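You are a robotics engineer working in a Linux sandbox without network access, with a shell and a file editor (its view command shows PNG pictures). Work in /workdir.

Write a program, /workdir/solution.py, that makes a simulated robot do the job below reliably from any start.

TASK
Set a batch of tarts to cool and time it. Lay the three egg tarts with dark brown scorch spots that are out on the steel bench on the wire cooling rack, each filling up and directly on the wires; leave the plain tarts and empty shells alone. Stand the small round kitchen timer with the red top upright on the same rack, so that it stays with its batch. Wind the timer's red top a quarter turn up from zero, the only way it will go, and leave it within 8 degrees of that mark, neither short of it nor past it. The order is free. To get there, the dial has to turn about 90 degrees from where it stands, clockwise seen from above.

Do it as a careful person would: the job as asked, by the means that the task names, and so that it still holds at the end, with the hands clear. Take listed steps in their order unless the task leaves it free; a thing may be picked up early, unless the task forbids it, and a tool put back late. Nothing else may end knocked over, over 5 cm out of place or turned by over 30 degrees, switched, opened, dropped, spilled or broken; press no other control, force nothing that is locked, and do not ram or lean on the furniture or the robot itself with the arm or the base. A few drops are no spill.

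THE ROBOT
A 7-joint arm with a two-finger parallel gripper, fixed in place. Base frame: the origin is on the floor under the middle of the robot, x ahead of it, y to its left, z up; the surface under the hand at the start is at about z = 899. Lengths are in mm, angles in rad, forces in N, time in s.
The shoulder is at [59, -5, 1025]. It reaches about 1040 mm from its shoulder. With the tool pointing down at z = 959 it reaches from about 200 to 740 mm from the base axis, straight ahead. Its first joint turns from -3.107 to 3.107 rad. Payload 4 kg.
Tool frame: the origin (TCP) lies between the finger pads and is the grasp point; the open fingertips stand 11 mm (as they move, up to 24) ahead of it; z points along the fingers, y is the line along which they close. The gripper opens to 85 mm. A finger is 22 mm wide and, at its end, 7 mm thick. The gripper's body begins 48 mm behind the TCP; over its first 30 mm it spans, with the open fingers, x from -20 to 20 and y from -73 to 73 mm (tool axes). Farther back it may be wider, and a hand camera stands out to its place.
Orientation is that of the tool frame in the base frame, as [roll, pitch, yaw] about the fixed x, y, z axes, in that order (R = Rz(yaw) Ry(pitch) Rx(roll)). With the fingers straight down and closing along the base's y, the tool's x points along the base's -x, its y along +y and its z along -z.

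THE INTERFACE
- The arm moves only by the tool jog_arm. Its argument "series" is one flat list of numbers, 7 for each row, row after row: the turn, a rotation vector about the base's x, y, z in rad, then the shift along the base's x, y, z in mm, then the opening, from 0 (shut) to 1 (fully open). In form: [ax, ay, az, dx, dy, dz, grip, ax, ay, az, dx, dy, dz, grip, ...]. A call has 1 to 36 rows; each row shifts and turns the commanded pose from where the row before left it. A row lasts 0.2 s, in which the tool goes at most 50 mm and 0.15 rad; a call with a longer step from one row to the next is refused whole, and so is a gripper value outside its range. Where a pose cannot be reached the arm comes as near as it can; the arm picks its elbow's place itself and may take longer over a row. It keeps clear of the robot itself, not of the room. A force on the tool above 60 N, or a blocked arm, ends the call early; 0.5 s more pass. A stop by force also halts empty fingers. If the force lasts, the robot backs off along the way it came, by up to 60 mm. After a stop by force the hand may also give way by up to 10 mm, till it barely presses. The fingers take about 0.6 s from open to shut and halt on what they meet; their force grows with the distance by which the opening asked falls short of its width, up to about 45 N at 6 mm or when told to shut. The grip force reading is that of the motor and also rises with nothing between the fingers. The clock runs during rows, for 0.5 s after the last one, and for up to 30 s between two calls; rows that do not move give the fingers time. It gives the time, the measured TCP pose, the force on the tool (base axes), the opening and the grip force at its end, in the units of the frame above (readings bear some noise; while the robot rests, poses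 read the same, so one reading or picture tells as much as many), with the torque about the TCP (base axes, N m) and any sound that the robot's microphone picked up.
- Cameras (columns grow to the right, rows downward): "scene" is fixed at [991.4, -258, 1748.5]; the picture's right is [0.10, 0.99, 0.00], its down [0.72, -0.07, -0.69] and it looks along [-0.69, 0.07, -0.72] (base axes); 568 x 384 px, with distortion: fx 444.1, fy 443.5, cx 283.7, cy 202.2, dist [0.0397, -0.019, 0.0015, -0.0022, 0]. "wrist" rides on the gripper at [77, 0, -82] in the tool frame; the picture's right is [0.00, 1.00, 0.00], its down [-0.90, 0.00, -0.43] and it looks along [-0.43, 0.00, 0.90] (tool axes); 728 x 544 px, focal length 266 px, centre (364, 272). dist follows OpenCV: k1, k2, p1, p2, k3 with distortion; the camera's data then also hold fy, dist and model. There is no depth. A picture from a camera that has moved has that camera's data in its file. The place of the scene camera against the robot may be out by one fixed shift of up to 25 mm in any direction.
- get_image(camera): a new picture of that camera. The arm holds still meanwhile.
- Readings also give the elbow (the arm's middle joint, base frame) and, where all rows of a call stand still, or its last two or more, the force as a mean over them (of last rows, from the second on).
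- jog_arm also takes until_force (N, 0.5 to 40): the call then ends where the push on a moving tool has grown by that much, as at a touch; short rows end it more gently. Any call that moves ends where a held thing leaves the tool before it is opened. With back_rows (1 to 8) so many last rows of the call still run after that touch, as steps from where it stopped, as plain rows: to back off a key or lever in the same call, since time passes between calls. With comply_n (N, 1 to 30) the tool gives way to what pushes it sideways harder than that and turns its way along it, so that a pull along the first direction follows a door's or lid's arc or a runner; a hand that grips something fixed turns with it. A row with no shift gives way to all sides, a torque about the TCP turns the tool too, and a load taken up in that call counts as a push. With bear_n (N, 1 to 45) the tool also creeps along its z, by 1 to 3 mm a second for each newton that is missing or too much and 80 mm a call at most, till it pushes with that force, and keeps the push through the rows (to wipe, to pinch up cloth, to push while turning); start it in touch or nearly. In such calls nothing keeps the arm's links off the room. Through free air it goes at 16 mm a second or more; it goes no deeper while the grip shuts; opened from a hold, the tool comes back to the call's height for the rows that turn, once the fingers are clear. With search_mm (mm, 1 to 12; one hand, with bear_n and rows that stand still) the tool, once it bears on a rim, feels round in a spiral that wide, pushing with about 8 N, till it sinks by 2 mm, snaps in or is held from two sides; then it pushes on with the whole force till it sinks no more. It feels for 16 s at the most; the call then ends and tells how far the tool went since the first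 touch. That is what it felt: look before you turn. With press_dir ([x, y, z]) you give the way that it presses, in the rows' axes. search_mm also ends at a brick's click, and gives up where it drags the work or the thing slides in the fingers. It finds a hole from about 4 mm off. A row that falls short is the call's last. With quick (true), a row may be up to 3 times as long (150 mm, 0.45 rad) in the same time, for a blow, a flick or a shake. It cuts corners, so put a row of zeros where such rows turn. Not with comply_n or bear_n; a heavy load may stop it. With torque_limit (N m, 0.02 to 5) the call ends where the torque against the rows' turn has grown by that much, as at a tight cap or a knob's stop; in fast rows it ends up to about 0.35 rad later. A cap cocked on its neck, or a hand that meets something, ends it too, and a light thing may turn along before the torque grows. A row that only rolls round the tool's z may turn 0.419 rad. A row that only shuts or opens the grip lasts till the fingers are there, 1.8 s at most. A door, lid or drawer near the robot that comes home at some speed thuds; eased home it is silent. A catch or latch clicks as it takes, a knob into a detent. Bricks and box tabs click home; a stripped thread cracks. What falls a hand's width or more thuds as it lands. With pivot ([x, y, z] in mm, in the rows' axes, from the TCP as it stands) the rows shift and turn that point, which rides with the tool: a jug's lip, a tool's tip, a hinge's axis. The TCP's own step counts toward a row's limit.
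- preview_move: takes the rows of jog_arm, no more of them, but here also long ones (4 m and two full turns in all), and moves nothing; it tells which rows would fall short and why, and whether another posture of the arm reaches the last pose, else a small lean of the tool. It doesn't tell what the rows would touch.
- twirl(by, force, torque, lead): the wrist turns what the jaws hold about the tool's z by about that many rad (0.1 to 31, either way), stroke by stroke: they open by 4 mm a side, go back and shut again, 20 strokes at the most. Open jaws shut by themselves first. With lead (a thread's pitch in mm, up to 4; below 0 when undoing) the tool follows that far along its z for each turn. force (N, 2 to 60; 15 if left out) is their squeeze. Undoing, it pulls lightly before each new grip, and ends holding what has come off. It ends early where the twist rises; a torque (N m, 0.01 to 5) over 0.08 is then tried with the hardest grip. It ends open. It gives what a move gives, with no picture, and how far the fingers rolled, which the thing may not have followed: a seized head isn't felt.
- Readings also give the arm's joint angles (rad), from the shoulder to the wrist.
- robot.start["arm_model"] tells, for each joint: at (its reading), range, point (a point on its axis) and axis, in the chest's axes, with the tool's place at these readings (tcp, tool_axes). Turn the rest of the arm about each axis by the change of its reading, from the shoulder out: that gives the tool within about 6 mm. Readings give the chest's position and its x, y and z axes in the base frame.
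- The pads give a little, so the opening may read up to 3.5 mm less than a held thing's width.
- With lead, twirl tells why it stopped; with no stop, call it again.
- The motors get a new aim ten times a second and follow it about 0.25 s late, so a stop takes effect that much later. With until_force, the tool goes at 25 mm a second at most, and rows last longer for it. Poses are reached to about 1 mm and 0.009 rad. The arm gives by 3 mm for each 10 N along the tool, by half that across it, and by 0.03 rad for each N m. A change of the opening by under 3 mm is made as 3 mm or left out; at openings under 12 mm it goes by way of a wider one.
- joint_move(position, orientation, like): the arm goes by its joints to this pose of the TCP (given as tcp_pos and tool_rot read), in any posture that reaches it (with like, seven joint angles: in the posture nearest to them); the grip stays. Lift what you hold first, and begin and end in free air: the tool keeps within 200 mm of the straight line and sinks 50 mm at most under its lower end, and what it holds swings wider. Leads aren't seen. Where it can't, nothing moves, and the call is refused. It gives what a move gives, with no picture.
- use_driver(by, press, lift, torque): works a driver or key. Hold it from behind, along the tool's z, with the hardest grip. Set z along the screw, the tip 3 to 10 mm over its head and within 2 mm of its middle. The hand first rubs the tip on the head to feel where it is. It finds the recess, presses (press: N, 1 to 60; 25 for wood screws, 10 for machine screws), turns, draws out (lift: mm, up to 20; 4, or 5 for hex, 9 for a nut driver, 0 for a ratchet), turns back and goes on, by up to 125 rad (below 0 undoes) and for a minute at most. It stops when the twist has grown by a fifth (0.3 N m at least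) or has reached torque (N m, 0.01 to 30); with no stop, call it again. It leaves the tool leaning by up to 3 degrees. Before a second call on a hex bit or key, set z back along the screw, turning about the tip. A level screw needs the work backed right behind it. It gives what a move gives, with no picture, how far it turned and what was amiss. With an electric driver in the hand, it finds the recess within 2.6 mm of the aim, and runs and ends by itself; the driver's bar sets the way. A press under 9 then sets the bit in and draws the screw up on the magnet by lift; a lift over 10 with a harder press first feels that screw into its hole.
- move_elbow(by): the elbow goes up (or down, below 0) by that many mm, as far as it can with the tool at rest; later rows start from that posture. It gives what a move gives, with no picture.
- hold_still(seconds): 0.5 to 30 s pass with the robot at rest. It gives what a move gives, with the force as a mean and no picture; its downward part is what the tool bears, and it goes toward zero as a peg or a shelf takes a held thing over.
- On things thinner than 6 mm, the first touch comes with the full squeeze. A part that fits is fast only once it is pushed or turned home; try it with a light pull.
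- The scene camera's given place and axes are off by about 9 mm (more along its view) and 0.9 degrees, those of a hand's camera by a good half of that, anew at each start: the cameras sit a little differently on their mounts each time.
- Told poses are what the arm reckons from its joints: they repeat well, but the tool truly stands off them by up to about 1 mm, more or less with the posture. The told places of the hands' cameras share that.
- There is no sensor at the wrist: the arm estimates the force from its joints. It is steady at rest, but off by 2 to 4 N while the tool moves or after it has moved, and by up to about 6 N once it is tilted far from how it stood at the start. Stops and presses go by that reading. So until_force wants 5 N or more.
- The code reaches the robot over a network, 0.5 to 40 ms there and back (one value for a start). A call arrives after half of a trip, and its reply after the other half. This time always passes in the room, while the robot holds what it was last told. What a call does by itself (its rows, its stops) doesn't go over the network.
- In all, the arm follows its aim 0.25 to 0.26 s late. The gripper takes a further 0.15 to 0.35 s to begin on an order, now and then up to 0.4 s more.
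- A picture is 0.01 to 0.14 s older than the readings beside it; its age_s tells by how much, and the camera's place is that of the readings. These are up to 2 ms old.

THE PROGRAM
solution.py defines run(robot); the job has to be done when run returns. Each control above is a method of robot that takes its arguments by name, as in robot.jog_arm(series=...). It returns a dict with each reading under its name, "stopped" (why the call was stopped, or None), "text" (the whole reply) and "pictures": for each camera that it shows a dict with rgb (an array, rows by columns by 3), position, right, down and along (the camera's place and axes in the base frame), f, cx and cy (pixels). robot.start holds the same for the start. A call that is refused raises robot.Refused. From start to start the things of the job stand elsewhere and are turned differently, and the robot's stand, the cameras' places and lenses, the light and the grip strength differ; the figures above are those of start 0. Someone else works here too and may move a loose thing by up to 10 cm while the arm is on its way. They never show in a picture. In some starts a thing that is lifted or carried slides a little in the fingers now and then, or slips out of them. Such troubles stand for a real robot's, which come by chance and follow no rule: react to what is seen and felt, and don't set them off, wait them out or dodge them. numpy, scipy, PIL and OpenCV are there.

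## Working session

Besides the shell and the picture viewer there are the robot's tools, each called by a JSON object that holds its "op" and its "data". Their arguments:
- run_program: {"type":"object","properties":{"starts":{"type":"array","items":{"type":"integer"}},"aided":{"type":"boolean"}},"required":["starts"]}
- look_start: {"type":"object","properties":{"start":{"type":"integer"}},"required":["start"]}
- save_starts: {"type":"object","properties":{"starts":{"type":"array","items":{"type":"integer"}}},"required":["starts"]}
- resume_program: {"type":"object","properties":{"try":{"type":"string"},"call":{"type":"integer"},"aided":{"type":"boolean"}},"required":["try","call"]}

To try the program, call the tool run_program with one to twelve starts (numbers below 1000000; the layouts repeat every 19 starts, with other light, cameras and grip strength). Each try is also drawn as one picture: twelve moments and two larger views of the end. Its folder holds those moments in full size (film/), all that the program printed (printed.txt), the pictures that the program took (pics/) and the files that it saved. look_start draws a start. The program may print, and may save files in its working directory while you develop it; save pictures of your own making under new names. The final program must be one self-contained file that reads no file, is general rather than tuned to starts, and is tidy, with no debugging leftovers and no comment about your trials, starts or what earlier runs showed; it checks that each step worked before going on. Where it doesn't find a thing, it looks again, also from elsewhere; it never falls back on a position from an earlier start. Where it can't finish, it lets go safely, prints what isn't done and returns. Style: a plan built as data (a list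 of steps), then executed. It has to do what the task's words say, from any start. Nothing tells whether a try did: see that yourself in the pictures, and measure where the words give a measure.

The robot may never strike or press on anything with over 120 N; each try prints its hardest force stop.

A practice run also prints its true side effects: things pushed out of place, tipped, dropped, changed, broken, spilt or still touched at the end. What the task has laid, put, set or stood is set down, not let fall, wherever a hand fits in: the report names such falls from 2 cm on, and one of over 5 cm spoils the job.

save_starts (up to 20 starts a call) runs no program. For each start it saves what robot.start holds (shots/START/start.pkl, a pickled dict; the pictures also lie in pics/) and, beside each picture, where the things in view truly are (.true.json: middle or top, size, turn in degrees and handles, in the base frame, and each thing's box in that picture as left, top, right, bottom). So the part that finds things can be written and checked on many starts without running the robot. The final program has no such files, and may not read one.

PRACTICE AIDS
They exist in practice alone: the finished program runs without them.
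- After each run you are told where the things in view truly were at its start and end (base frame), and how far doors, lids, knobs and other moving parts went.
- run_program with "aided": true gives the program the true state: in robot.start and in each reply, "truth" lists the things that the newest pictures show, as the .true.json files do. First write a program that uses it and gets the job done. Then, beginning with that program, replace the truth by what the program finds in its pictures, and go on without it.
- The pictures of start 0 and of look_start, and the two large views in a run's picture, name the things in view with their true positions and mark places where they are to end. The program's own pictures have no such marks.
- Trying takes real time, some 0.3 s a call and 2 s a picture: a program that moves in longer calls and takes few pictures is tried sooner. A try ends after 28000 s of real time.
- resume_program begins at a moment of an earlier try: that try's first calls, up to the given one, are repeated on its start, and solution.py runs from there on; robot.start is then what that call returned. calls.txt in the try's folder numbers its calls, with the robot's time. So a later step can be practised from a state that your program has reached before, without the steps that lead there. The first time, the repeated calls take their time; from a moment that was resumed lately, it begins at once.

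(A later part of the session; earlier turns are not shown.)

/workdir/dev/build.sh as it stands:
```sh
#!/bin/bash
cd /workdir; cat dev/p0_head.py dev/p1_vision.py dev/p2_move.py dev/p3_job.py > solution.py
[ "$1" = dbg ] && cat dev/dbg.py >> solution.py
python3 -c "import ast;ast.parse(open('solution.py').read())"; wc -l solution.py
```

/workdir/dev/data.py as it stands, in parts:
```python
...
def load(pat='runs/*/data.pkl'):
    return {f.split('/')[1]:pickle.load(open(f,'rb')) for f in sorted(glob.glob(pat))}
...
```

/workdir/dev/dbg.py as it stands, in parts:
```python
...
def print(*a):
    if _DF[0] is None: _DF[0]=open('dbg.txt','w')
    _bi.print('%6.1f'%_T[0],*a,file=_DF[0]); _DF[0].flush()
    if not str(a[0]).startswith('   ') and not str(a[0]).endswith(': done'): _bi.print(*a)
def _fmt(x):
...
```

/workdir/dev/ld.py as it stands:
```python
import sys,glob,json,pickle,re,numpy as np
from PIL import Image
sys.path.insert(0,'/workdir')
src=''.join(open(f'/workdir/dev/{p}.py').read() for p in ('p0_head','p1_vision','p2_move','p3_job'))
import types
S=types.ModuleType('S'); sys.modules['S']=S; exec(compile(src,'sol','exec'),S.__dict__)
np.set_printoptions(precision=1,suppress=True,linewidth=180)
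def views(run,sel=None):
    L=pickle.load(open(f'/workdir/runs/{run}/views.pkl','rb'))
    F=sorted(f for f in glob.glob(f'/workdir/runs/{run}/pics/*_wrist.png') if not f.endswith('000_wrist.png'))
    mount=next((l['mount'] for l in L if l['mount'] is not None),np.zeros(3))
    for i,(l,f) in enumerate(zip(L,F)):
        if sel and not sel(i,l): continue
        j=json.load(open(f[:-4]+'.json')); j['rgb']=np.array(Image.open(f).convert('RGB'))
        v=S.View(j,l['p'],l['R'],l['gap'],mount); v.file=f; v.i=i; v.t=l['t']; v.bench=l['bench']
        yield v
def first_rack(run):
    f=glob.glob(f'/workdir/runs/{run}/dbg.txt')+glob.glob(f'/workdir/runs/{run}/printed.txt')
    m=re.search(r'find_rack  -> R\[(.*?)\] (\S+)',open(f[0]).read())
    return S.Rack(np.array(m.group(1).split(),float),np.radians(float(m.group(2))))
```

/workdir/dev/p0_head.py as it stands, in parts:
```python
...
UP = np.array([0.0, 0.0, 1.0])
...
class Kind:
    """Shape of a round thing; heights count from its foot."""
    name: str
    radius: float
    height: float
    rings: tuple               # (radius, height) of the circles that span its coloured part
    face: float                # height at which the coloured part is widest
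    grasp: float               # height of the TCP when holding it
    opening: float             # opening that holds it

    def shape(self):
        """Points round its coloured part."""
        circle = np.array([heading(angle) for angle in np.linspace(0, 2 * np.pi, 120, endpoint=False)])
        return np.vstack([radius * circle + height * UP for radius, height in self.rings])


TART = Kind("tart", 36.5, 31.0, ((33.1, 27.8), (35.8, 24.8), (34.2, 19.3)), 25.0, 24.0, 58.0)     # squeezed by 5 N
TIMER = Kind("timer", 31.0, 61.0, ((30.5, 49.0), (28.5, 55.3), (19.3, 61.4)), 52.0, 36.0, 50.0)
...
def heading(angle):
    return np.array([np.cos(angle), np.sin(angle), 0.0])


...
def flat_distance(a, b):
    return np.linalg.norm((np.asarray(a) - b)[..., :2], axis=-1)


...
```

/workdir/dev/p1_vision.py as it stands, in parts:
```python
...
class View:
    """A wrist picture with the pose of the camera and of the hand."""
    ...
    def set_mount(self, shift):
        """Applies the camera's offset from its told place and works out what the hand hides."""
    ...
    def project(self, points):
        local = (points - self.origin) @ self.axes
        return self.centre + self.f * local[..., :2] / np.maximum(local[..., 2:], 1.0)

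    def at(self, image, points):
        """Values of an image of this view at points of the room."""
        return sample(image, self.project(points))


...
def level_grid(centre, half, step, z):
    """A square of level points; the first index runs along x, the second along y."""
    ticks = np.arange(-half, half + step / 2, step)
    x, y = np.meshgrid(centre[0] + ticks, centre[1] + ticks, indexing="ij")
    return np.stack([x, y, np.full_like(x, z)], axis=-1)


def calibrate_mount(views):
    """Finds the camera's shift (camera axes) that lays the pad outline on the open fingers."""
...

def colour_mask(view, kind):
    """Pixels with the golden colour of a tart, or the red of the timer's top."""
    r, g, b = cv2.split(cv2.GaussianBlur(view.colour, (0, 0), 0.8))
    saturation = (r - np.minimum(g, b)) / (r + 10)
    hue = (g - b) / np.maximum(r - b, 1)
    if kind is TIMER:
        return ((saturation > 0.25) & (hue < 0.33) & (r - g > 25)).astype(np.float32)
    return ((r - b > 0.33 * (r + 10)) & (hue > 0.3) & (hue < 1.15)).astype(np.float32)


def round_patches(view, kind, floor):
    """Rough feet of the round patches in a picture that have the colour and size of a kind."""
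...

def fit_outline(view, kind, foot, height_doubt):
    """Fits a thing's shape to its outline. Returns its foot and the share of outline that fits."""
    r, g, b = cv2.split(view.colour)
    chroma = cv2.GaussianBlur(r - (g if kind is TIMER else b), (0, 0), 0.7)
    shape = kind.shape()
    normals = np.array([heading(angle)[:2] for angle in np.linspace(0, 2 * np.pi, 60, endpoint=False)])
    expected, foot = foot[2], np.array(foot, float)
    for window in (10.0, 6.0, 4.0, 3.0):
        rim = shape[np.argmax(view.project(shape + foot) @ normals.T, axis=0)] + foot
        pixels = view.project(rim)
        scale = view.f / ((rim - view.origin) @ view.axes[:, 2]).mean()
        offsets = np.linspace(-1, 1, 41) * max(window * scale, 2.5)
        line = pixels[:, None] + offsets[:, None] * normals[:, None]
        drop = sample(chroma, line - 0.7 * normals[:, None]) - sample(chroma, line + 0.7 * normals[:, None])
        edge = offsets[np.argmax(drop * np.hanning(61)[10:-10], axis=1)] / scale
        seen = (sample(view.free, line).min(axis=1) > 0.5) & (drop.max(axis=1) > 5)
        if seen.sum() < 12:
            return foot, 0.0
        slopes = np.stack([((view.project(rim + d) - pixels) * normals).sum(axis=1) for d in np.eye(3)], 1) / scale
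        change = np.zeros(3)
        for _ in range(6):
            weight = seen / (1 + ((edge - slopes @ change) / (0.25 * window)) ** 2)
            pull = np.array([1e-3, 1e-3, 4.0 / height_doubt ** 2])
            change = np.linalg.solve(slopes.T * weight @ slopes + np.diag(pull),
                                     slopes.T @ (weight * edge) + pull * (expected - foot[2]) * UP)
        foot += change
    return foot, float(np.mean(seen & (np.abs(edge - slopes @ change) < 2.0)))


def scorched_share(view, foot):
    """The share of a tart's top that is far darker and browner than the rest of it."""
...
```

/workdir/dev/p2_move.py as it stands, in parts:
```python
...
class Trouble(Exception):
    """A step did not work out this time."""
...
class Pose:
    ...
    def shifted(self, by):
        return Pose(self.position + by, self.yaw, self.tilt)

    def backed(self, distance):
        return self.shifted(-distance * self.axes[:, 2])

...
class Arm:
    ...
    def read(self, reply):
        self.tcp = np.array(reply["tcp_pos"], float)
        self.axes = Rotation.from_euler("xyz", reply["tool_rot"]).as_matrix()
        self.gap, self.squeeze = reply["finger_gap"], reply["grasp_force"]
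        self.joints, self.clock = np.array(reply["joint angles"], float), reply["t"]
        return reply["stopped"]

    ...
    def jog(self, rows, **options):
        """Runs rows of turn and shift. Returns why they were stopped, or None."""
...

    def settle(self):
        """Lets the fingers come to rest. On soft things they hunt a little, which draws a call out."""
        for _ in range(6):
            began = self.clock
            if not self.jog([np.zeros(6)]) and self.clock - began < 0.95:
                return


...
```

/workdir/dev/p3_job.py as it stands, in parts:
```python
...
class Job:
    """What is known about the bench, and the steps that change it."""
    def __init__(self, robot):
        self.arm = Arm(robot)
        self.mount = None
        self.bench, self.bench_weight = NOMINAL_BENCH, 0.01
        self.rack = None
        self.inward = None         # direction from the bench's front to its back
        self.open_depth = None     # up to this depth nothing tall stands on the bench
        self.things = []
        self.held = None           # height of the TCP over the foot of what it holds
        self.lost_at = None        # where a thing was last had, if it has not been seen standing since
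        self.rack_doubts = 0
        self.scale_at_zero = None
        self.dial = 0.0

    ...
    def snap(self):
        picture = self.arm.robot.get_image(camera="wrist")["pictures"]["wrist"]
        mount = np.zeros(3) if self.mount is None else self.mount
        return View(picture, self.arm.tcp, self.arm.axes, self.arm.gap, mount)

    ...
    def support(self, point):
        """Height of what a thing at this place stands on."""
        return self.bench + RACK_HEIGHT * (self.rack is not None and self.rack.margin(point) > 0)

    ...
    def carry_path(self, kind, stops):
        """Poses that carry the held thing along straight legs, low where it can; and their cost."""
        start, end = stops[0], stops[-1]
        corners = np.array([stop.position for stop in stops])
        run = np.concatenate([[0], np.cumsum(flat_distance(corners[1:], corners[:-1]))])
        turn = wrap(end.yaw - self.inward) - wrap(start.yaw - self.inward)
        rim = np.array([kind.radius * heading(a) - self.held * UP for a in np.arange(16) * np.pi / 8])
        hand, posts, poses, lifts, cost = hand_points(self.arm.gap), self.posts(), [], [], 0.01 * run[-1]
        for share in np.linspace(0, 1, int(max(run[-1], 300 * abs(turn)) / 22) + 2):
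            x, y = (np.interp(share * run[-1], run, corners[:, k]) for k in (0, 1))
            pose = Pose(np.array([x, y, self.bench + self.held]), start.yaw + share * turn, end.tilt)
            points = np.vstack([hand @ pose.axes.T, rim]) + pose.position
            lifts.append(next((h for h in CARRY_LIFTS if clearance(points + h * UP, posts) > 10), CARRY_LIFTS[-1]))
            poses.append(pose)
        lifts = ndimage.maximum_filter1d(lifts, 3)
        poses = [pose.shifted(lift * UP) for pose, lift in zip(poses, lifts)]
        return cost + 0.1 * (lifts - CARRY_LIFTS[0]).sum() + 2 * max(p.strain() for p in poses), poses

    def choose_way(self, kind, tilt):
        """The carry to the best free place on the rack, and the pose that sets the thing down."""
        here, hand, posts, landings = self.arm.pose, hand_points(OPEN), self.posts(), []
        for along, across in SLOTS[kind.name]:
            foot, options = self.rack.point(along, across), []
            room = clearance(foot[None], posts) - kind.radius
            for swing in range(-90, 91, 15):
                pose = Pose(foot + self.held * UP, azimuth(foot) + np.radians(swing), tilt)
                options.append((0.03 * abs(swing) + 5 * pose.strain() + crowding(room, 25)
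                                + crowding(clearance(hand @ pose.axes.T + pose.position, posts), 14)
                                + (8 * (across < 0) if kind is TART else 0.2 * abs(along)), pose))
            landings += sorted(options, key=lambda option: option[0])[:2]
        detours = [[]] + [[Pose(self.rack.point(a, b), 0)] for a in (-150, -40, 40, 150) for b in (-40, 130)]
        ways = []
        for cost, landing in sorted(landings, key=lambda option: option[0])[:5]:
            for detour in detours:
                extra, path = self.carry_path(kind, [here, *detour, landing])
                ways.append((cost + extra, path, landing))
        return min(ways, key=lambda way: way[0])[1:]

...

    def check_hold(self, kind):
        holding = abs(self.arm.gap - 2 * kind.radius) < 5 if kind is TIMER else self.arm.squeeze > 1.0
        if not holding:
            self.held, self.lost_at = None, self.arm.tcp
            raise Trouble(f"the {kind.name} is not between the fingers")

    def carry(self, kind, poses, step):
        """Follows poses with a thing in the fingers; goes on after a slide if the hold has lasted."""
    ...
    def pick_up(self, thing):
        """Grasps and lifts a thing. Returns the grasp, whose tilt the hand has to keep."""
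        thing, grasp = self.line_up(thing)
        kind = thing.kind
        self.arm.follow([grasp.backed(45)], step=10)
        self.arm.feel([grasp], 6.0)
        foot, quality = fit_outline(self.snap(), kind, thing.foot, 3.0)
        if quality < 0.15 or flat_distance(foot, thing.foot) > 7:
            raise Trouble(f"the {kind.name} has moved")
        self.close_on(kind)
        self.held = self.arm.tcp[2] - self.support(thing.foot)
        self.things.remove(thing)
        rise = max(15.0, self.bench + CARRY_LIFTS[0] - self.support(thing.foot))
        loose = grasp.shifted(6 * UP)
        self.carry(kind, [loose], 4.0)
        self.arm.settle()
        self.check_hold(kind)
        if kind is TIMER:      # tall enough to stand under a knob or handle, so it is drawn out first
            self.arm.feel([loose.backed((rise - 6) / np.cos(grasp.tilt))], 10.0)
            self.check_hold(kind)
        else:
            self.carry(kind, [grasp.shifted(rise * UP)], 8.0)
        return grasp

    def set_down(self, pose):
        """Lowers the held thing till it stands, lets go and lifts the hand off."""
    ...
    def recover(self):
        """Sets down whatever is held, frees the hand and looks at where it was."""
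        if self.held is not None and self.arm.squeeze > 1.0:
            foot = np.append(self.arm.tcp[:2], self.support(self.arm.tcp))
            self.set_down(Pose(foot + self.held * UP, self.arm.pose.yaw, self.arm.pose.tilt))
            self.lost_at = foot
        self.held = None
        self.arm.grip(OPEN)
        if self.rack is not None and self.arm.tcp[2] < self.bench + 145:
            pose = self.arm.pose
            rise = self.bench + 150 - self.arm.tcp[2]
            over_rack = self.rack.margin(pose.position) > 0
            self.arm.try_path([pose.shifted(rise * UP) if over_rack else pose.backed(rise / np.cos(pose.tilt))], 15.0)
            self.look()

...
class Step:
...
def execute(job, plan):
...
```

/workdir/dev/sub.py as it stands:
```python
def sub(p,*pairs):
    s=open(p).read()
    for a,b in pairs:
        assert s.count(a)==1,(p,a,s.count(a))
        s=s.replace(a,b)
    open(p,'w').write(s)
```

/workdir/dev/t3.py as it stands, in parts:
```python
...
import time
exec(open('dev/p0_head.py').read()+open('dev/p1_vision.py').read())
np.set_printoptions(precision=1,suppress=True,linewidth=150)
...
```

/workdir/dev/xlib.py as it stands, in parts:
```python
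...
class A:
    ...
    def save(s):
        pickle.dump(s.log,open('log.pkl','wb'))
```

{"op": "resume_program", "data": {"try": "012_start45", "call": 56}}

```text
start 45: the program ran to its end; ended at 283 s after 146 calls; force stops 0; side effects: none; picture: runs/028_start45/film.png
truly, at the start (base frame, mm): portuguese egg tart middle [224.0, -648.0, 911.0], turned -70.0 degrees; cooling rack top [372.0, -365.0, 914.0], turned -129.0 degrees; portuguese egg tart middle [60.0, -703.0, 911.0], turned -73.0 degrees; portuguese egg tart middle [524.0, -86.0, 911.0], turned 58.0 degrees; kitchen timer middle [854.0, -114.0, 913.0], turned -172.0 degrees; dial middle [854.0, -114.0, 943.0], turned to 0.0 degrees (shut 0.0, open 355.0); cooling rack middle [372.0, -365.0, 905.0], turned -129.0 degrees; pastry brush middle [545.0, -477.0, 903.0], turned -129.0 degrees; fork-crimped curry puff middle [755.0, -340.0, 928.0], turned -129.0 degrees; floured pastry board middle [754.0, -341.0, 907.0], turned -129.0 degrees; pastry tool drawer middle [639.0, -98.0, 753.0], slid to 0.0 (shut 0.0, open 350.0)
truly, at the end (base frame, mm): portuguese egg tart middle [247.0, -670.0, 922.0], turned -92.0 degrees; cooling rack top [372.0, -365.0, 914.0], turned -129.0 degrees; portuguese egg tart middle [70.0, -716.0, 911.0], turned -69.0 degrees; portuguese egg tart middle [489.0, -311.0, 929.0], turned 61.0 degrees; kitchen timer middle [854.0, -114.0, 913.0], turned -172.0 degrees; dial middle [854.0, -114.0, 943.0], turned to 0.0 degrees (shut 0.0, open 355.0); tongs middle [312.0, -724.0, 911.0], turned -129.0 degrees; kitchen scale tare button middle [473.0, -660.0, 915.0], slid to -0.0 (shut 0.0, open 2.0); four-tart box middle [475.0, -841.0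, 921.0], turned -129.0 degrees
truly, parts that move: dial turns from 0 (shut) to 355 (open) degrees: 0 at the start, 0 to 0 on the way, 0 at the end; pastry tool drawer slides from 0 (shut) to 350 (open) mm: 0 at the start, 0 to 0 on the way, 0 at the end; kitchen scale tare button slides from 0 (shut) to 2 (open) mm: -0 at the start, -0 to -0 on the way, -0 at the end
[2.3s 64.4/4.1] (64.4/4.1)(64.4/3.9)[0.7s 64.4/3.3] up [1.8s 66.1/9.9!] (60.9/13.6)(65.5/10.6)[1.5s 65.5/8.0!](64.8/5.6)(73.1/0.1)[2.1s 64.4/2.5] dent -1.3
[2.0s 63.3/5.3] (66.8/0.1)(64.0/1.1)[1.1s 65.1/7.6!](63.7/5.4)(66.1/10.8)[1.3s 65.1/6.4!](60.5/13.6)(64.0/6.4)[1.1s 64.4/5.1!](64.0/1.5)(64.4/5.4)[1.6s 66.1/9.6!](59.5/10.8)(63.7/6.8)[0.8s 70.3/9.9!](68.9/10.0)(59.1/10.1)[0.7s 64.8/5.8!] up [1.1s 73.1/0.1!] (64.8/6.4)(69.6/11.7)[1.7s 70.3/3.3!](72.8/0.1)(64.4/3.9)[1.1s 68.9/10.7!](63.7/6.9)(67.2/6.9)[1.5s 64.4/4.2!](64.0/2.7)(64.0/2.7)[2.2s 64.0/2.4] dent -2.7
[1.9s 64.0/2.4] (64.0/2.7)(64.0/2.5)[0.8s 64.0/2.5] up [0.9s 64.0/2.4] (64.0/2.7)(64.0/2.2)[2.1s 64.0/1.6] dent -2.6
[2.1s 72.8/0.0] (67.5/8.3)(62.3/0.1)[1.2s 58.8/9.6](64.4/3.1)(64.4/2.4)[0.7s 64.4/2.6] up [0.9s 64.0/1.5] (64.0/1.7)(64.0/1.9)[2.2s 64.0/2.0] dent -3.1
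[1.9s 64.0/2.4] (64.0/2.5)(64.0/2.8)[0.7s 64.0/2.6] up [0.8s 64.0/2.1] (64.0/2.4)(64.0/1.9)[2.1s 64.0/1.5] dent -3.4
[1.4s 62.3/17.3] (73.1/0.1)(58.4/10.0)[0.7s 64.8/4.3!](64.0/2.2)(64.0/2.3)[0.7s 64.0/2.7] up [0.8s 64.0/1.7] (63.7/1.9)(63.7/2.0)[2.2s 63.7/2.0] dent -3.0
[1.4s 62.3/16.7] (72.8/0.1)(59.8/12.3)[0.6s 65.1/6.0!](63.7/7.4)(66.8/6.4)[1.5s 72.8/0.1](64.4/1.9)(64.4/2.2)[0.7s 64.4/1.9] up [0.8s 64.0/2.1] (64.4/2.2)(64.4/1.9)[2.2s 64.4/2.0] dent -3.5
[1.9s 63.3/6.0] (61.6/0.0)(63.3/1.7)[0.7s 63.7/2.7] up [1.5s 63.7/2.6] (63.7/3.2)(63.3/1.8)[2.2s 63.7/1.8] dent -3.8
```

```bash
cd /workdir && grep -E "find_rack|dial_turn|turn_dial|read_side|rack_has" runs/021_start47/dbg.txt | cut -c1-140; echo; awk '$1>140 && $1<200' runs/021_start50/dbg.txt | cut -c1-230; echo; head -5 runs/021_start46/dbg.txt | cut -c1-200; grep -m2 inspect_rack runs/021_start46/dbg.txt | cut -c1-200
```

```text
  28.8    . find_rack  -> R[ 279.8 -282.9  917. ] -39.0 
  73.3    . rack_has_moved  -> False 
  80.8    . find_rack  -> R[ 272.9 -289.7  912.1] -42.4 
  99.6    . rack_has_moved  -> False 
 107.4    . find_rack  -> R[ 272.9 -289.7  911.8] -42.4 
 126.6    . rack_has_moved  -> False 
 133.8    . find_rack  -> R[ 272.9 -289.7  912. ] -42.4 
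 154.2    . rack_has_moved  -> False 
 163.0    . find_rack  -> R[ 272.9 -289.7  911.5] -42.4 
 183.3    . read_side  -> (A, A, 153.00) 
 183.3    . dial_turn  -> (0.00, 1.00) 
 202.6    . turn_dial ([ 320.9 -317.1  912.4], 97.75) -> None bench 893.7
 206.5    . read_side  -> (A, A, 153.00) 
 206.5    . dial_turn  -> (96.50, 0.83) 
 223.2    . turn_dial ([ 321.  -318.4  912.6], -8.65) -> None bench 893.8
 229.0    . read_side  -> (A, A, 153.00) 
 229.0    . dial_turn  -> (86.50, 0.85) 
 246.0    . turn_dial ([ 320.4 -319.6  912.5], 8.65) -> None bench 893.9
 251.6    . read_side  -> (A, A, 153.00) 
 251.6    . dial_turn  -> (92.50, 0.82) 
 258.0    . find_rack  -> R[ 272.9 -289.7  912. ] -42.4 

 144.6    . rack_has_moved  -> False 
 146.5    ! t 146.5 stopped in row 6: the force on the tool changed by as much a [541.9 -24.4 961.4] [-0.3, -0.8, 0.4] gap 61.2 sq 39.5
 147.7    ! t 147.7 stopped in row 3: the force on the tool changed by as much a [542.4 -25.6 961.5] [0.9, -0.8, 1.0] gap 61.2 sq 40.2
 149.8    . grip (85.00) -> None gap 85.3 sq 0.0 at [541.5 -25.6 961.6]
 153.2    . find_rack  -> R[490.1 -25.9 918.7] 1.5 
 153.2    . inspect_rack () -> None (tart[446.4 109.9 918.7], tart[542.7  93.8 918.7], tart[ 547.2 -141.6  918.7], timer[540.2 -24.7 916.8])
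 153.2 put a timer on the rack: done
 159.6    . fit timer [ 0. -0.  0.] q1.00
 162.9    . fit timer [ 0.  -0.1  0.1] q1.00
 166.1    . fit timer [ 0. -0.  0.] q1.00
 169.2    . fit timer [0.1 0.1 0.1] q1.00
 172.6 wind the timer: the timer is not on the rack
 174.2    . grip (85.00) -> None gap 85.3 sq 0.1 at [ 502.1    8.5 1004.5]
 186.7    . fit timer [-0.1 -0.1  0.1] q1.00
 190.0    . fit timer [-0.  -0.1  0.1] q1.00
 193.2    . fit timer [-0. -0.  0.] q1.00
 196.3    . fit timer [0.  0.1 0.1] q1.00
 199.7    . fit timer [-0.  0.  0.] q1.00
 199.7    . read_side  -> (A, A, 41.50) 
 199.7    . dial_turn  -> (0.00, 1.00) 

  28.4    . calibrate_mount  -> [-3.3 -1.6  7.2] 
  28.4    . find_rack  -> R[ 343.5 -268.5  917. ] -45.1 
  28.4    . bench_direction  -> -0.80 
  56.1    . find_rack  -> R[ 343.5 -268.5  917. ] -45.1 
  56.1 find the rack, the tarts and the timer: not everything was found
 141.4    . inspect_rack () -> None (tart[  23.9 -665.2  899.9], tart[ 155.  -614.9  899.9], timer[ 379.8 -303.7  916.8])
 171.8    . inspect_rack () -> None (tart[  22.8 -664.9  904.7], tart[ 303.6 -391.2  917.8], timer[ 379.9 -303.7  917.3])
```

```bash
cd /workdir && python3 - <<'EOF'
import sys; sys.path.insert(0,'dev')
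from sub import sub
sub('dev/p0_head.py',("25.0, 24.0, 58.0)     # squeezed by 5 N","25.0, 24.0, 63.0)"),
 ("    opening: float             # opening that holds it\n","    opening: float             # opening that holds it; a tart is soft and gets only about 2 N\n"))
sub('dev/p2_move.py',('''    def settle(self):
        """Lets the fingers come to rest. On soft things they hunt a little, which draws a call out."""
        for _ in range(6):
            began = self.clock
            if not self.jog([np.zeros(6)]) and self.clock - began < 0.95:
                return
''','''    def settle(self, rows=1):
        """Waits till the fingers rest for so many rows, and tells whether they did at once.

        On a soft thing they may hunt for their opening, which stops a call or draws it out."""
        for attempt in range(16):
            began = self.clock
            if not self.jog([np.zeros(6)] * rows) and self.clock - began < 0.2 * rows + 0.75:
                return attempt == 0
        raise Trouble("the fingers do not come to rest")

    def lift_off(self):
        """Lifts a thing by a few millimetres, till the fingers stay quiet under its weight."""
        for _ in range(3):
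            stopped = self.jog([np.array([0, 0, 0, 0, 0, 3.5])])
            if self.settle(rows=10) and not stopped:
                return
        raise Trouble("the hold is not steady")
'''))
sub('dev/p3_job.py',
('''        self.held = None           # height of the TCP over the foot of what it holds
''','''        self.held = None           # the kind of thing that the hand carries
        self.hang = 0.0            # height of the TCP over that thing's foot
'''),
("kind.radius * heading(a) - self.held * UP","kind.radius * heading(a) - self.hang * UP"),
("self.bench + self.held]","self.bench + self.hang]"),
("pose = Pose(foot + self.held * UP, azimuth","pose = Pose(foot + self.hang * UP, azimuth"),
('''    def check_hold(self, kind):
        holding = abs(self.arm.gap - 2 * kind.radius) < 5 if kind is TIMER else self.arm.squeeze > 1.0
        if not holding:
''','''    def holds(self, kind):
        """Whether a thing is between the fingers. A tart's light squeeze may need the camera's word."""
        if kind is TIMER:
            return abs(self.arm.gap - 2 * kind.radius) < 5
        if self.arm.squeeze > 1.0:
            return True
        view = self.snap()
        return view.at(colour_mask(view, kind), level_grid(self.arm.tcp, 14, 4.0, self.arm.tcp[2])).mean() > 0.8

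    def check_hold(self, kind):
        if not self.holds(kind):
'''),
('''        self.held = self.arm.tcp[2] - self.support(thing.foot)
''','''        self.held, self.hang = kind, self.arm.tcp[2] - self.support(thing.foot)
'''),
('''        loose = grasp.shifted(6 * UP)
        self.carry(kind, [loose], 4.0)
        self.arm.settle()
        self.check_hold(kind)
''','''        self.arm.lift_off()
        self.check_hold(kind)
'''),
("[loose.backed((rise - 6) / np.cos(grasp.tilt))]","[grasp.shifted(4 * UP).backed((rise - 4) / np.cos(grasp.tilt))]"),
("if self.held is not None and self.arm.squeeze > 1.0:","if self.held is not None and self.holds(self.held):"),
("self.set_down(Pose(foot + self.held * UP,","self.set_down(Pose(foot + self.hang * UP,"),
)
EOF
grep -n "self.held" dev/p3_job.py; dev/build.sh dbg; cat >> solution.py <<'EOF'

def _run(robot):
    job=Job(robot); execute(job,[Step("find",job.survey,attempts=1)]); print(_fmt(job.things))
EOF
```

```text
24:        self.held = None           # the kind of thing that the hand carries
263:            self.held, self.lost_at = None, self.arm.tcp
290:        self.held, self.hang = kind, self.arm.tcp[2] - self.support(thing.foot)
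307:        self.held = None
379:        if self.held is not None and self.holds(self.held):
383:        self.held = None
1196 solution.py
```

{"op": "run_program", "data": {"starts": [46], "aided": true}}

```text
start 46: the program ran to its end; ended at 60 s after 30 calls; force stops 0; side effects: none; picture: runs/029_start46/film.png
truly, at the start (base frame, mm): portuguese egg tart middle [152.0, -617.0, 914.0], turned -143.0 degrees; cooling rack top [342.0, -268.0, 917.0], turned -135.0 degrees; portuguese egg tart middle [20.0, -667.0, 914.0], turned -67.0 degrees; portuguese egg tart middle [651.0, -188.0, 914.0], turned 72.0 degrees; kitchen timer middle [544.0, 6.0, 916.0], turned 95.0 degrees; dial middle [544.0, 6.0, 946.0], turned to 0.0 degrees (shut 0.0, open 355.0); cooling rack middle [342.0, -268.0, 908.0], turned -135.0 degrees; fork-crimped curry puff middle [700.0, -361.0, 931.0], turned -136.0 degrees; pastry brush middle [475.0, -471.0, 906.0], turned -136.0 degrees; floured pastry board middle [699.0, -362.0, 910.0], turned -136.0 degrees; pastry tool drawer middle [606.0, -155.0, 756.0], slid to 0.0 (shut 0.0, open 350.0); egg wash bowl middle [585.0, -525.0, 922.0], turned -136.0 degrees; mini oven timer dial middle [848.0, -202.0, 992.0], turned to 0.0 degrees (shut 0.0, open 270.0)
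truly, at the end (base frame, mm): portuguese egg tart middle [152.0, -617.0, 914.0], turned -143.0 degrees; cooling rack top [342.0, -268.0, 917.0], turned -135.0 degrees; portuguese egg tart middle [20.0, -667.0, 914.0], turned -67.0 degrees; portuguese egg tart middle [651.0, -188.0, 914.0], turned 72.0 degrees; kitchen timer middle [544.0, 6.0, 916.0], turned 95.0 degrees; dial middle [544.0, 6.0, 946.0], turned to 0.0 degrees (shut 0.0, open 355.0)
truly, parts that move: dial turns from 0 (shut) to 355 (open) degrees: 0 at the start, 0 to 0 on the way, 0 at the end; pastry tool drawer slides from 0 (shut) to 350 (open) mm: 0 at the start, 0 to 0 on the way, 0 at the end; mini oven timer dial turns from 0 (shut) to 270 (open) degrees: 0 at the start, 0 to 0 on the way, 0 at the end; kitchen scale tare button slides from 0 (shut) to 2 (open) mm: -0 at the start, -0 to -0 on the way, -0 at the end; stationery drawer slides from 0 (shut) to 350 (open) mm: 0 at the start, 0 to 0 on the way, 0 at the end
find: not everything was found
(tart[  23.6 -665.7  899. ], tart[ 155.  -615.2  899. ], timer[545.2   7.7 899.7])
J |q3| 1.56 |q5| 0.60 q6 1.69..1.92 |q7| 1.87 q4 1.08
```

```bash
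cd /workdir && cat > dev/t46.py <<'EOF'
from ld import *
import cv2
P=np.array([651,-188,899.]); ims=[]
for v in views('029_start46'):
    px=v.project(P+[0,0,25])
    if not(20<px[0]<708 and 20<px[1]<524): continue
    pa=[p for p in S.round_patches(v,S.TART,908) if S.flat_distance(p,P)<50]
    f,q=S.fit_outline(v,S.TART,P,15.)
    print(v.i,px,pa,f,'%.2f'%q,'%.3f'%S.scorched_share(v,f))
    ims.append(cv2.resize(cv2.getRectSubPix(v.rgb.astype(np.uint8),(110,110),tuple(map(float,px))),None,fx=3,fy=3,interpolation=cv2.INTER_CUBIC))
while len(ims)%4: ims.append(0*ims[0])
Image.fromarray(np.vstack([np.hstack(ims[i:i+4]) for i in range(0,len(ims),4)])).save('/tmp/m1.png')
EOF
cd dev && python3 t46.py
```

```text
1 [378.6 486.2] [] [ 652.9 -180.2  906.3] 0.40 0.008
2 [479.9 338.3] [] [ 653.4 -187.1  901.7] 0.50 0.000
3 [499.  100.7] [] [ 651.6 -187.3  899.3] 1.00 0.041
8 [336.  479.7] [] [ 649.2 -186.1  904.2] 0.43 0.002
9 [245.4 277.6] [] [ 651.5 -185.2  899. ] 1.00 0.044
```

View /tmp/m1.png

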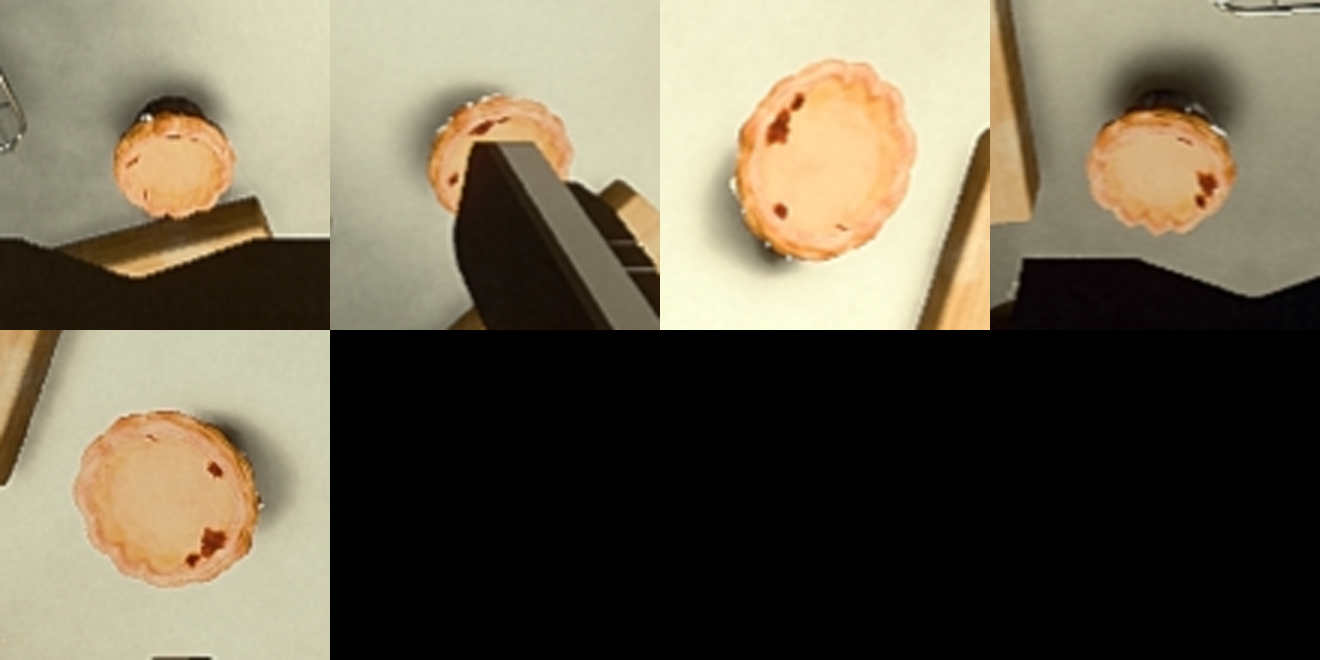

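```bash
cd /workdir && cat > dev/t46b.py <<'EOF'
from ld import *
import cv2
ims=[]
for v in views('029_start46'):
    r,g,b=cv2.split(cv2.GaussianBlur(v.colour,(0,0),0.8)); sat=(r-b)/(r+10); hue=(g-b)/np.maximum(r-b,1)
    for P in ([651,-188,899.],[152,-617,899.],[544,6,926.]):
        d=S.level_grid(P,20,2.,P[2]+25)
        if v.at(v.free,d).min()>0.5:
            print(v.i,P[:2],'sat',np.percentile(v.at(sat,d),[5,50,95])*100,'hue',np.percentile(v.at(hue,d),[5,50,95])*100,'rgb',np.median(v.at(v.rgb,d),axis=(0,1)),'bal',np.median(v.at(v.colour,d),axis=(0,1)))
    if v.i in(3,9):
        ims.append(np.hstack([np.clip(v.colour,0,255).astype(np.uint8),cv2.applyColorMap(np.clip(sat*500,0,255).astype(np.uint8),cv2.COLORMAP_JET)[...,::-1]]))
Image.fromarray(np.vstack(ims)).save('/tmp/m1.png')
EOF
cd dev && python3 t46b.py
```

```text
1 [544, 6] sat [36.  56.6 83.8] hue [-0.   5.   9.7] rgb [241.9  97.2  74.2] bal [214.7  94.3  87.9]
2 [544, 6] sat [41.5 46.7 82.2] hue [1.1 3.2 9.4] rgb [229.1 117.5  96.4] bal [212.7 112.9 109.8]
3 [651, -188] sat [20.6 23.3 36.8] hue [43.9 50.1 54.1] rgb [254.6 211.6 152. ] bal [232.  203.7 175.6]
5 [152, -617] sat [46.6 50.8 69.4] hue [50.2 57.1 60.8] rgb [222.6 167.4  87.3] bal [209.2 161.1  98. ]
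6 [152, -617] sat [41.7 49.2 67.5] hue [51.8 59.4 62.8] rgb [249.8 189.   99.3] bal [231.  182.8 112.6]
7 [152, -617] sat [47.5 51.6 71. ] hue [45.8 56.9 59.8] rgb [218.6 163.5  83.5] bal [204.8 156.9  94.1]
9 [651, -188] sat [24.4 28.  39.5] hue [39.  44.  48.7] rgb [217.5 176.3 125.1] bal [202.  168.8 142.7]
9 [544, 6] sat [44.9 65.9 80.4] hue [3.1 5.2 8.8] rgb [224.1  75.4  56.4] bal [208.   72.2  64.4]
10 [544, 6] sat [38.9 41.8 78.7] hue [-0.1  1.6  7.5] rgb [250.  137.9 115.8] bal [232.4 132.2 131.6]
```

View /tmp/m1.png

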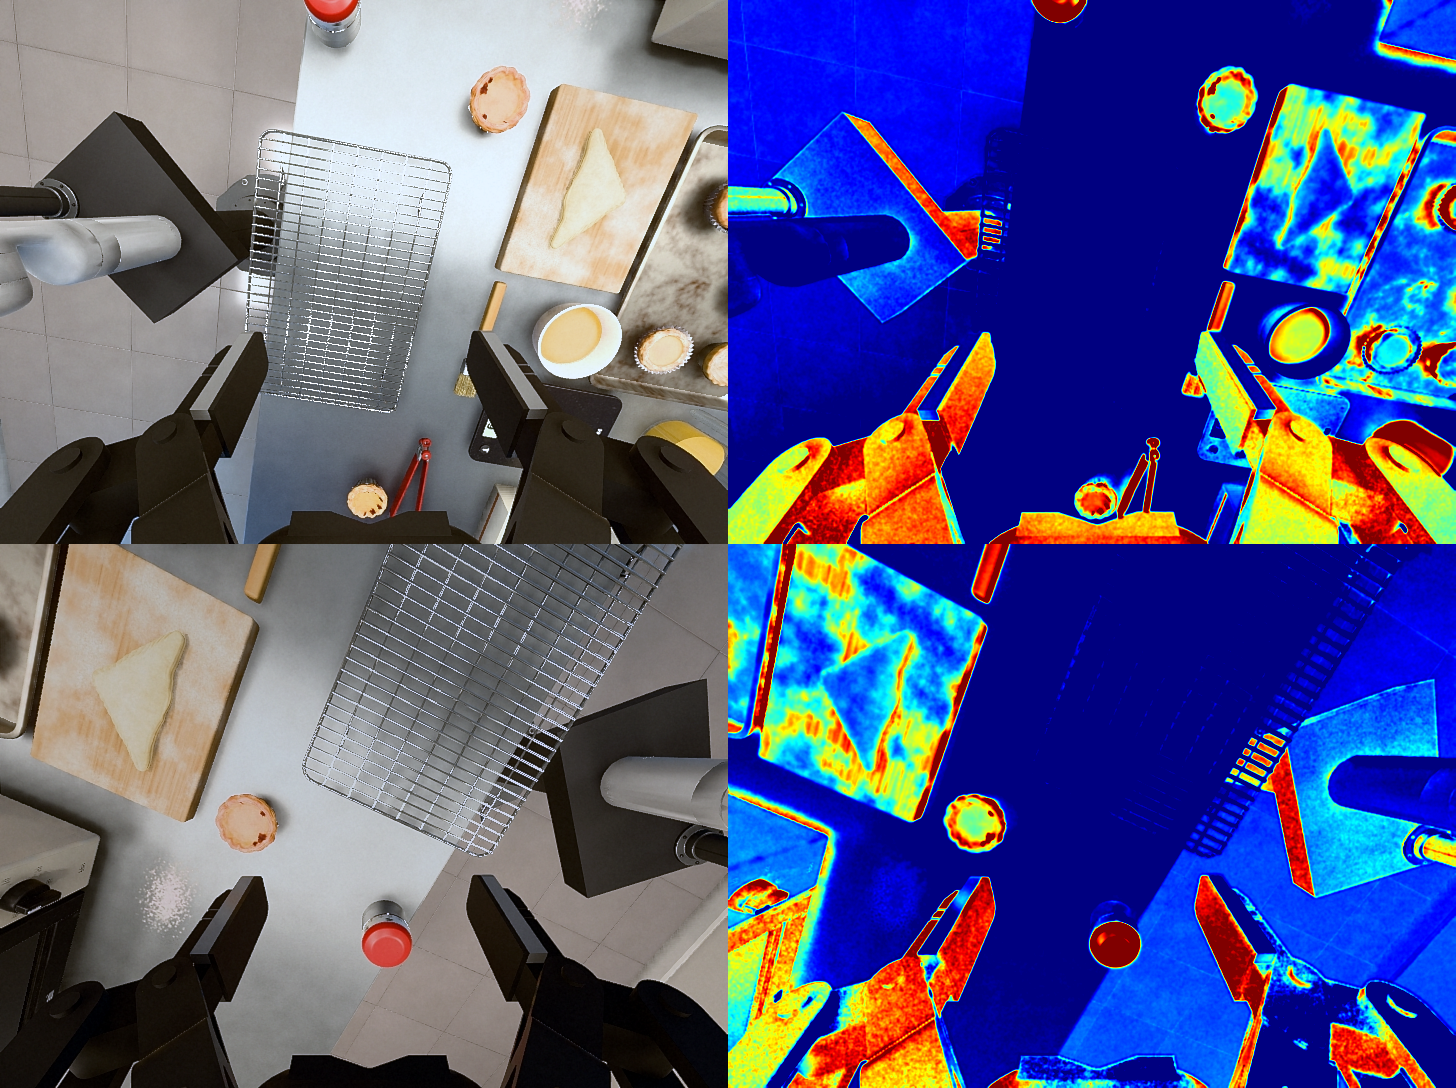

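{"op": "save_starts", "data": {"starts": [1000,1001,1002,1003,1004,1005,1006,1007,1008,1009,1010,1011,1012,1013,1014,1015,1016,1017,1018,1019]}}

```text
shots/1000: start.pkl, pics/000_scene.true.json, pics/000_wrist.true.json
shots/1001: start.pkl, pics/000_scene.true.json, pics/000_wrist.true.json
shots/1002: start.pkl, pics/000_scene.true.json, pics/000_wrist.true.json
shots/1003: start.pkl, pics/000_scene.true.json, pics/000_wrist.true.json
shots/1004: start.pkl, pics/000_scene.true.json, pics/000_wrist.true.json
shots/1005: start.pkl, pics/000_scene.true.json, pics/000_wrist.true.json
shots/1006: start.pkl, pics/000_scene.true.json, pics/000_wrist.true.json
shots/1007: start.pkl, pics/000_scene.true.json, pics/000_wrist.true.json
shots/1008: start.pkl, pics/000_scene.true.json, pics/000_wrist.true.json
shots/1009: start.pkl, pics/000_scene.true.json, pics/000_wrist.true.json
shots/1010: start.pkl, pics/000_scene.true.json, pics/000_wrist.true.json
shots/1011: start.pkl, pics/000_scene.true.json, pics/000_wrist.true.json
shots/1012: start.pkl, pics/000_scene.true.json, pics/000_wrist.true.json
shots/1013: start.pkl, pics/000_scene.true.json, pics/000_wrist.true.json
shots/1014: start.pkl, pics/000_scene.true.json, pics/000_wrist.true.json
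shots/1015: start.pkl, pics/000_scene.true.json, pics/000_wrist.true.json
shots/1016: start.pkl, pics/000_scene.true.json, pics/000_wrist.true.json
shots/1017: start.pkl, pics/000_scene.true.json, pics/000_wrist.true.json
shots/1018: start.pkl, pics/000_scene.true.json, pics/000_wrist.true.json
shots/1019: start.pkl, pics/000_scene.true.json, pics/000_wrist.true.json
```

{"op": "save_starts", "data": {"starts": [1020,1021,1022,1023,1024,1025,1026,1027,1028,1029,1030,1031,1032,1033,1034,1035,1036,1037,1038,1039]}}

```text
shots/1020: start.pkl, pics/000_scene.true.json, pics/000_wrist.true.json
shots/1021: start.pkl, pics/000_scene.true.json, pics/000_wrist.true.json
shots/1022: start.pkl, pics/000_scene.true.json, pics/000_wrist.true.json
shots/1023: start.pkl, pics/000_scene.true.json, pics/000_wrist.true.json
shots/1024: start.pkl, pics/000_scene.true.json, pics/000_wrist.true.json
shots/1025: start.pkl, pics/000_scene.true.json, pics/000_wrist.true.json
shots/1026: start.pkl, pics/000_scene.true.json, pics/000_wrist.true.json
shots/1027: start.pkl, pics/000_scene.true.json, pics/000_wrist.true.json
shots/1028: start.pkl, pics/000_scene.true.json, pics/000_wrist.true.json
shots/1029: start.pkl, pics/000_scene.true.json, pics/000_wrist.true.json
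shots/1030: start.pkl, pics/000_scene.true.json, pics/000_wrist.true.json
shots/1031: start.pkl, pics/000_scene.true.json, pics/000_wrist.true.json
shots/1032: start.pkl, pics/000_scene.true.json, pics/000_wrist.true.json
shots/1033: start.pkl, pics/000_scene.true.json, pics/000_wrist.true.json
shots/1034: start.pkl, pics/000_scene.true.json, pics/000_wrist.true.json
shots/1035: start.pkl, pics/000_scene.true.json, pics/000_wrist.true.json
shots/1036: start.pkl, pics/000_scene.true.json, pics/000_wrist.true.json
shots/1037: start.pkl, pics/000_scene.true.json, pics/000_wrist.true.json
shots/1038: start.pkl, pics/000_scene.true.json, pics/000_wrist.true.json
shots/1039: start.pkl, pics/000_scene.true.json, pics/000_wrist.true.json
```

```bash
cd /workdir && cat >> dev/ld.py <<'EOF'
def shots():
    import os
    for n in sorted(map(int,os.listdir('/workdir/shots'))):
        st=pickle.load(open(f'/workdir/shots/{n}/start.pkl','rb'))
        R=S.Rotation.from_euler('xyz',st['tool_rot']).as_matrix()
        v=S.View(st['pictures']['wrist'],np.array(st['tcp_pos']),R,st['finger_gap'],np.zeros(3))
        cf=f'/tmp/mount{n}.npy'
        if not os.path.exists(cf): np.save(cf,S.calibrate_mount([v]))
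        v.set_mount(np.load(cf)); v.n=n
        v.truth=json.load(open(f'/workdir/shots/{n}/pics/000_wrist.true.json'))['things']
        yield v
EOF
cat > dev/t_sat.py <<'EOF'
from ld import *
import cv2
rows=[]
for v in shots():
    r,g,b=cv2.split(cv2.GaussianBlur(v.colour,(0,0),0.8)); sat=(r-b)/(r+10); hue=(g-b)/np.maximum(r-b,1)
    for t in v.truth:
        k={'portuguese egg tart':S.TART,'kitchen timer':S.TIMER}.get(t['name'])
        if not k: continue
        P=np.array(t['centre'][:2]+[t['foot_top_z'][0]])
        f,q=S.fit_outline(v,k,P,15.)
        if q<0.8: continue
        d=S.level_grid(f,18,2.,f[2]+k.face); ring=np.array([f+[0,0,k.face]+60*S.heading(a) for a in np.arange(40)*np.pi/20])
        if v.at(v.free,d).min()<0.5: continue
        ok=v.at(v.free,ring)>0.5
        rows.append((k is S.TART,v.n,np.median(v.at(sat,d)),np.median(v.at(hue,d)),np.median(v.at(sat,ring)[ok]),S.scorched_share(v,f)))
R=np.array(rows); np.set_printoptions(precision=3)
for k in (1,0):
    X=R[R[:,0]==k]; print('tart' if k else 'timer',len(X))
    for c,nm in ((2,'sat'),(3,'hue'),(4,'ring'),(5,'scorch')): s=np.sort(X[:,c]); print('  ',nm,s[:6],np.median(s).round(3),s[-6:])
EOF
cd dev && python3 t_sat.py
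```

```text
tart 63
   sat [0.201 0.26  0.292 0.305 0.405 0.417] 0.634 [0.804 0.815 0.822 0.83  0.84  0.883]
   hue [0.546 0.548 0.586 0.589 0.592 0.605] 0.69 [0.812 0.84  0.844 0.871 0.934 0.977]
   ring [-0.333 -0.159 -0.125 -0.1   -0.096 -0.095] -0.04 [0.005 0.008 0.01  0.011 0.014 0.051]
   scorch [0.005 0.006 0.006 0.012 0.015 0.016] 0.054 [0.15  0.162 0.162 0.171 0.172 0.175]
timer 18
   sat [0.494 0.495 0.498 0.504 0.507 0.507] 0.602 [0.708 0.718 0.737 0.738 0.74  0.75 ]
   hue [-0.076 -0.056 -0.022 -0.021 -0.02  -0.009] 0.035 [0.085 0.088 0.095 0.098 0.1   0.108]
   ring [-0.076 -0.057 -0.055 -0.045 -0.042 -0.022] -0.007 [0.    0.008 0.009 0.013 0.014 0.016]
   scorch [0.172 0.186 0.195 0.203 0.207 0.21 ] 0.215 [0.227 0.229 0.236 0.246 0.248 0.257]
```

```bash
cd /workdir && python3 - <<'EOF'
import sys; sys.path.insert(0,'dev')
from sub import sub
s=open('dev/p1_vision.py').read()
a=s.index('def colour_mask'); b=s.index('def fit_outline')
new='''def colour_mask(view, kind, level=0.17):
    """Pixels with the golden colour of a tart, or the red of the timer's top, from a level of saturation on."""
    r, g, b = cv2.split(cv2.GaussianBlur(view.colour, (0, 0), 0.8))
    hue = (g - b) / np.maximum(r - b, 1)
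    if kind is TIMER:
        return ((r - g > np.maximum(level * (r + 10), 25)) & (hue < 0.33)).astype(np.float32)
    return ((r - b > np.maximum(level * (r + 10), 18)) & (hue > 0.3) & (hue < 1.15)).astype(np.float32)


def round_patches(view, kind, floor):
    """Rough feet of the round patches in a picture that have the colour and size of a kind."""
    step = 3.0
    grid = level_grid(view.origin, 660, step, floor + kind.face)
    free = view.at(view.free, grid)
    radius = np.linalg.norm(level_grid((0, 0), 60, step, 0), axis=-1) / kind.radius
    disc, ring = radius < 0.85, (radius > 1.15) & (radius < 1.45)

    def share(image, zone):
        return cv2.filter2D(image, -1, (zone / zone.sum()).astype(np.float32))

    # Glare makes a thing pale, and only a strong colour stands out against wood: both are tried.
    masks = [view.at(colour_mask(view, kind, level) * view.free, grid) for level in (0.12, 0.33)]
    score = np.max([share(m, disc) - share(m, ring) / np.maximum(share(free, ring), 0.3) for m in masks], axis=0)
    score[share(free, radius < 1.0) < 0.85] = 0
    score = cv2.GaussianBlur(score, (0, 0), 1.5)
    peaks = (score > 0.5) & (score == ndimage.maximum_filter(score, 17))
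    return [point - kind.face * UP for point in grid[peaks]]


'''
open('dev/p1_vision.py','w').write(s[:a]+new+s[b:])
EOF
cat > dev/t_cand.py <<'EOF'
from ld import *
import cv2,itertools
rows=[];ims=[]
def add(v,truth,floor):
    for k,nm in ((S.TART,'portuguese egg tart'),(S.TIMER,'kitchen timer')):
        for p in S.round_patches(v,k,floor+9):
            f,q=S.fit_outline(v,k,p,15.)
            d=np.linalg.norm(f+[0,0,k.face]-v.origin)
            if q<0.6 or abs(f[2]-floor)>18+0.03*d or S.flat_distance(f,S.SHOULDER)>920: continue
            true=any(S.flat_distance(f,t)<40 for n,t in truth if n==nm)
            sc=S.scorched_share(v,f); px=v.project(f+[0,0,k.face]); w=int(266*120/d)
            im=cv2.resize(cv2.getRectSubPix(v.rgb.astype(np.uint8),(w,w),tuple(map(float,px))),(130,130),interpolation=cv2.INTER_CUBIC)
            cv2.putText(im,'%s %.3f'%('T' if true else 'F',sc),(2,12),0,0.45,(0,0,255),1); cv2.putText(im,'q%.1f z%.0f d%.0f'%(q,f[2]-floor,d),(2,126),0,0.42,(0,0,255),1)
            rows.append((k is S.TART,true,sc,im))
for v in shots():
    fl=[t['foot_top_z'][0] for t in v.truth if t['name']=='kitchen timer'][0]
    add(v,[(t['name'],np.array(t['centre'])) for t in v.truth if 'centre' in t],fl)
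for v in views('029_start46'):
    add(v,[('portuguese egg tart',np.array(p,float)) for p in ([152,-617,0],[20,-667,0],[651,-188,0])]+[('kitchen timer',np.array([544,6,0.]))],899)
T=sorted([r for r in rows if r[0] and r[1]],key=lambda r:r[2]); F=sorted([r for r in rows if r[0] and not r[1]],key=lambda r:-r[2]); FT=[r for r in rows if not r[0] and not r[1]]
print(len(T),len(F),len(FT),len([r for r in rows if not r[0] and r[1]]))
L=[r[3] for r in T[:20]+F[:17]+FT[:3]]
while len(L)%10: L.append(0*L[0])
Image.fromarray(np.vstack([np.hstack(L[i:i+10]) for i in range(0,len(L),10)])).save('/tmp/m1.png')
EOF
cd dev && python3 t_cand.py
```

```text
83 10 1 26
```

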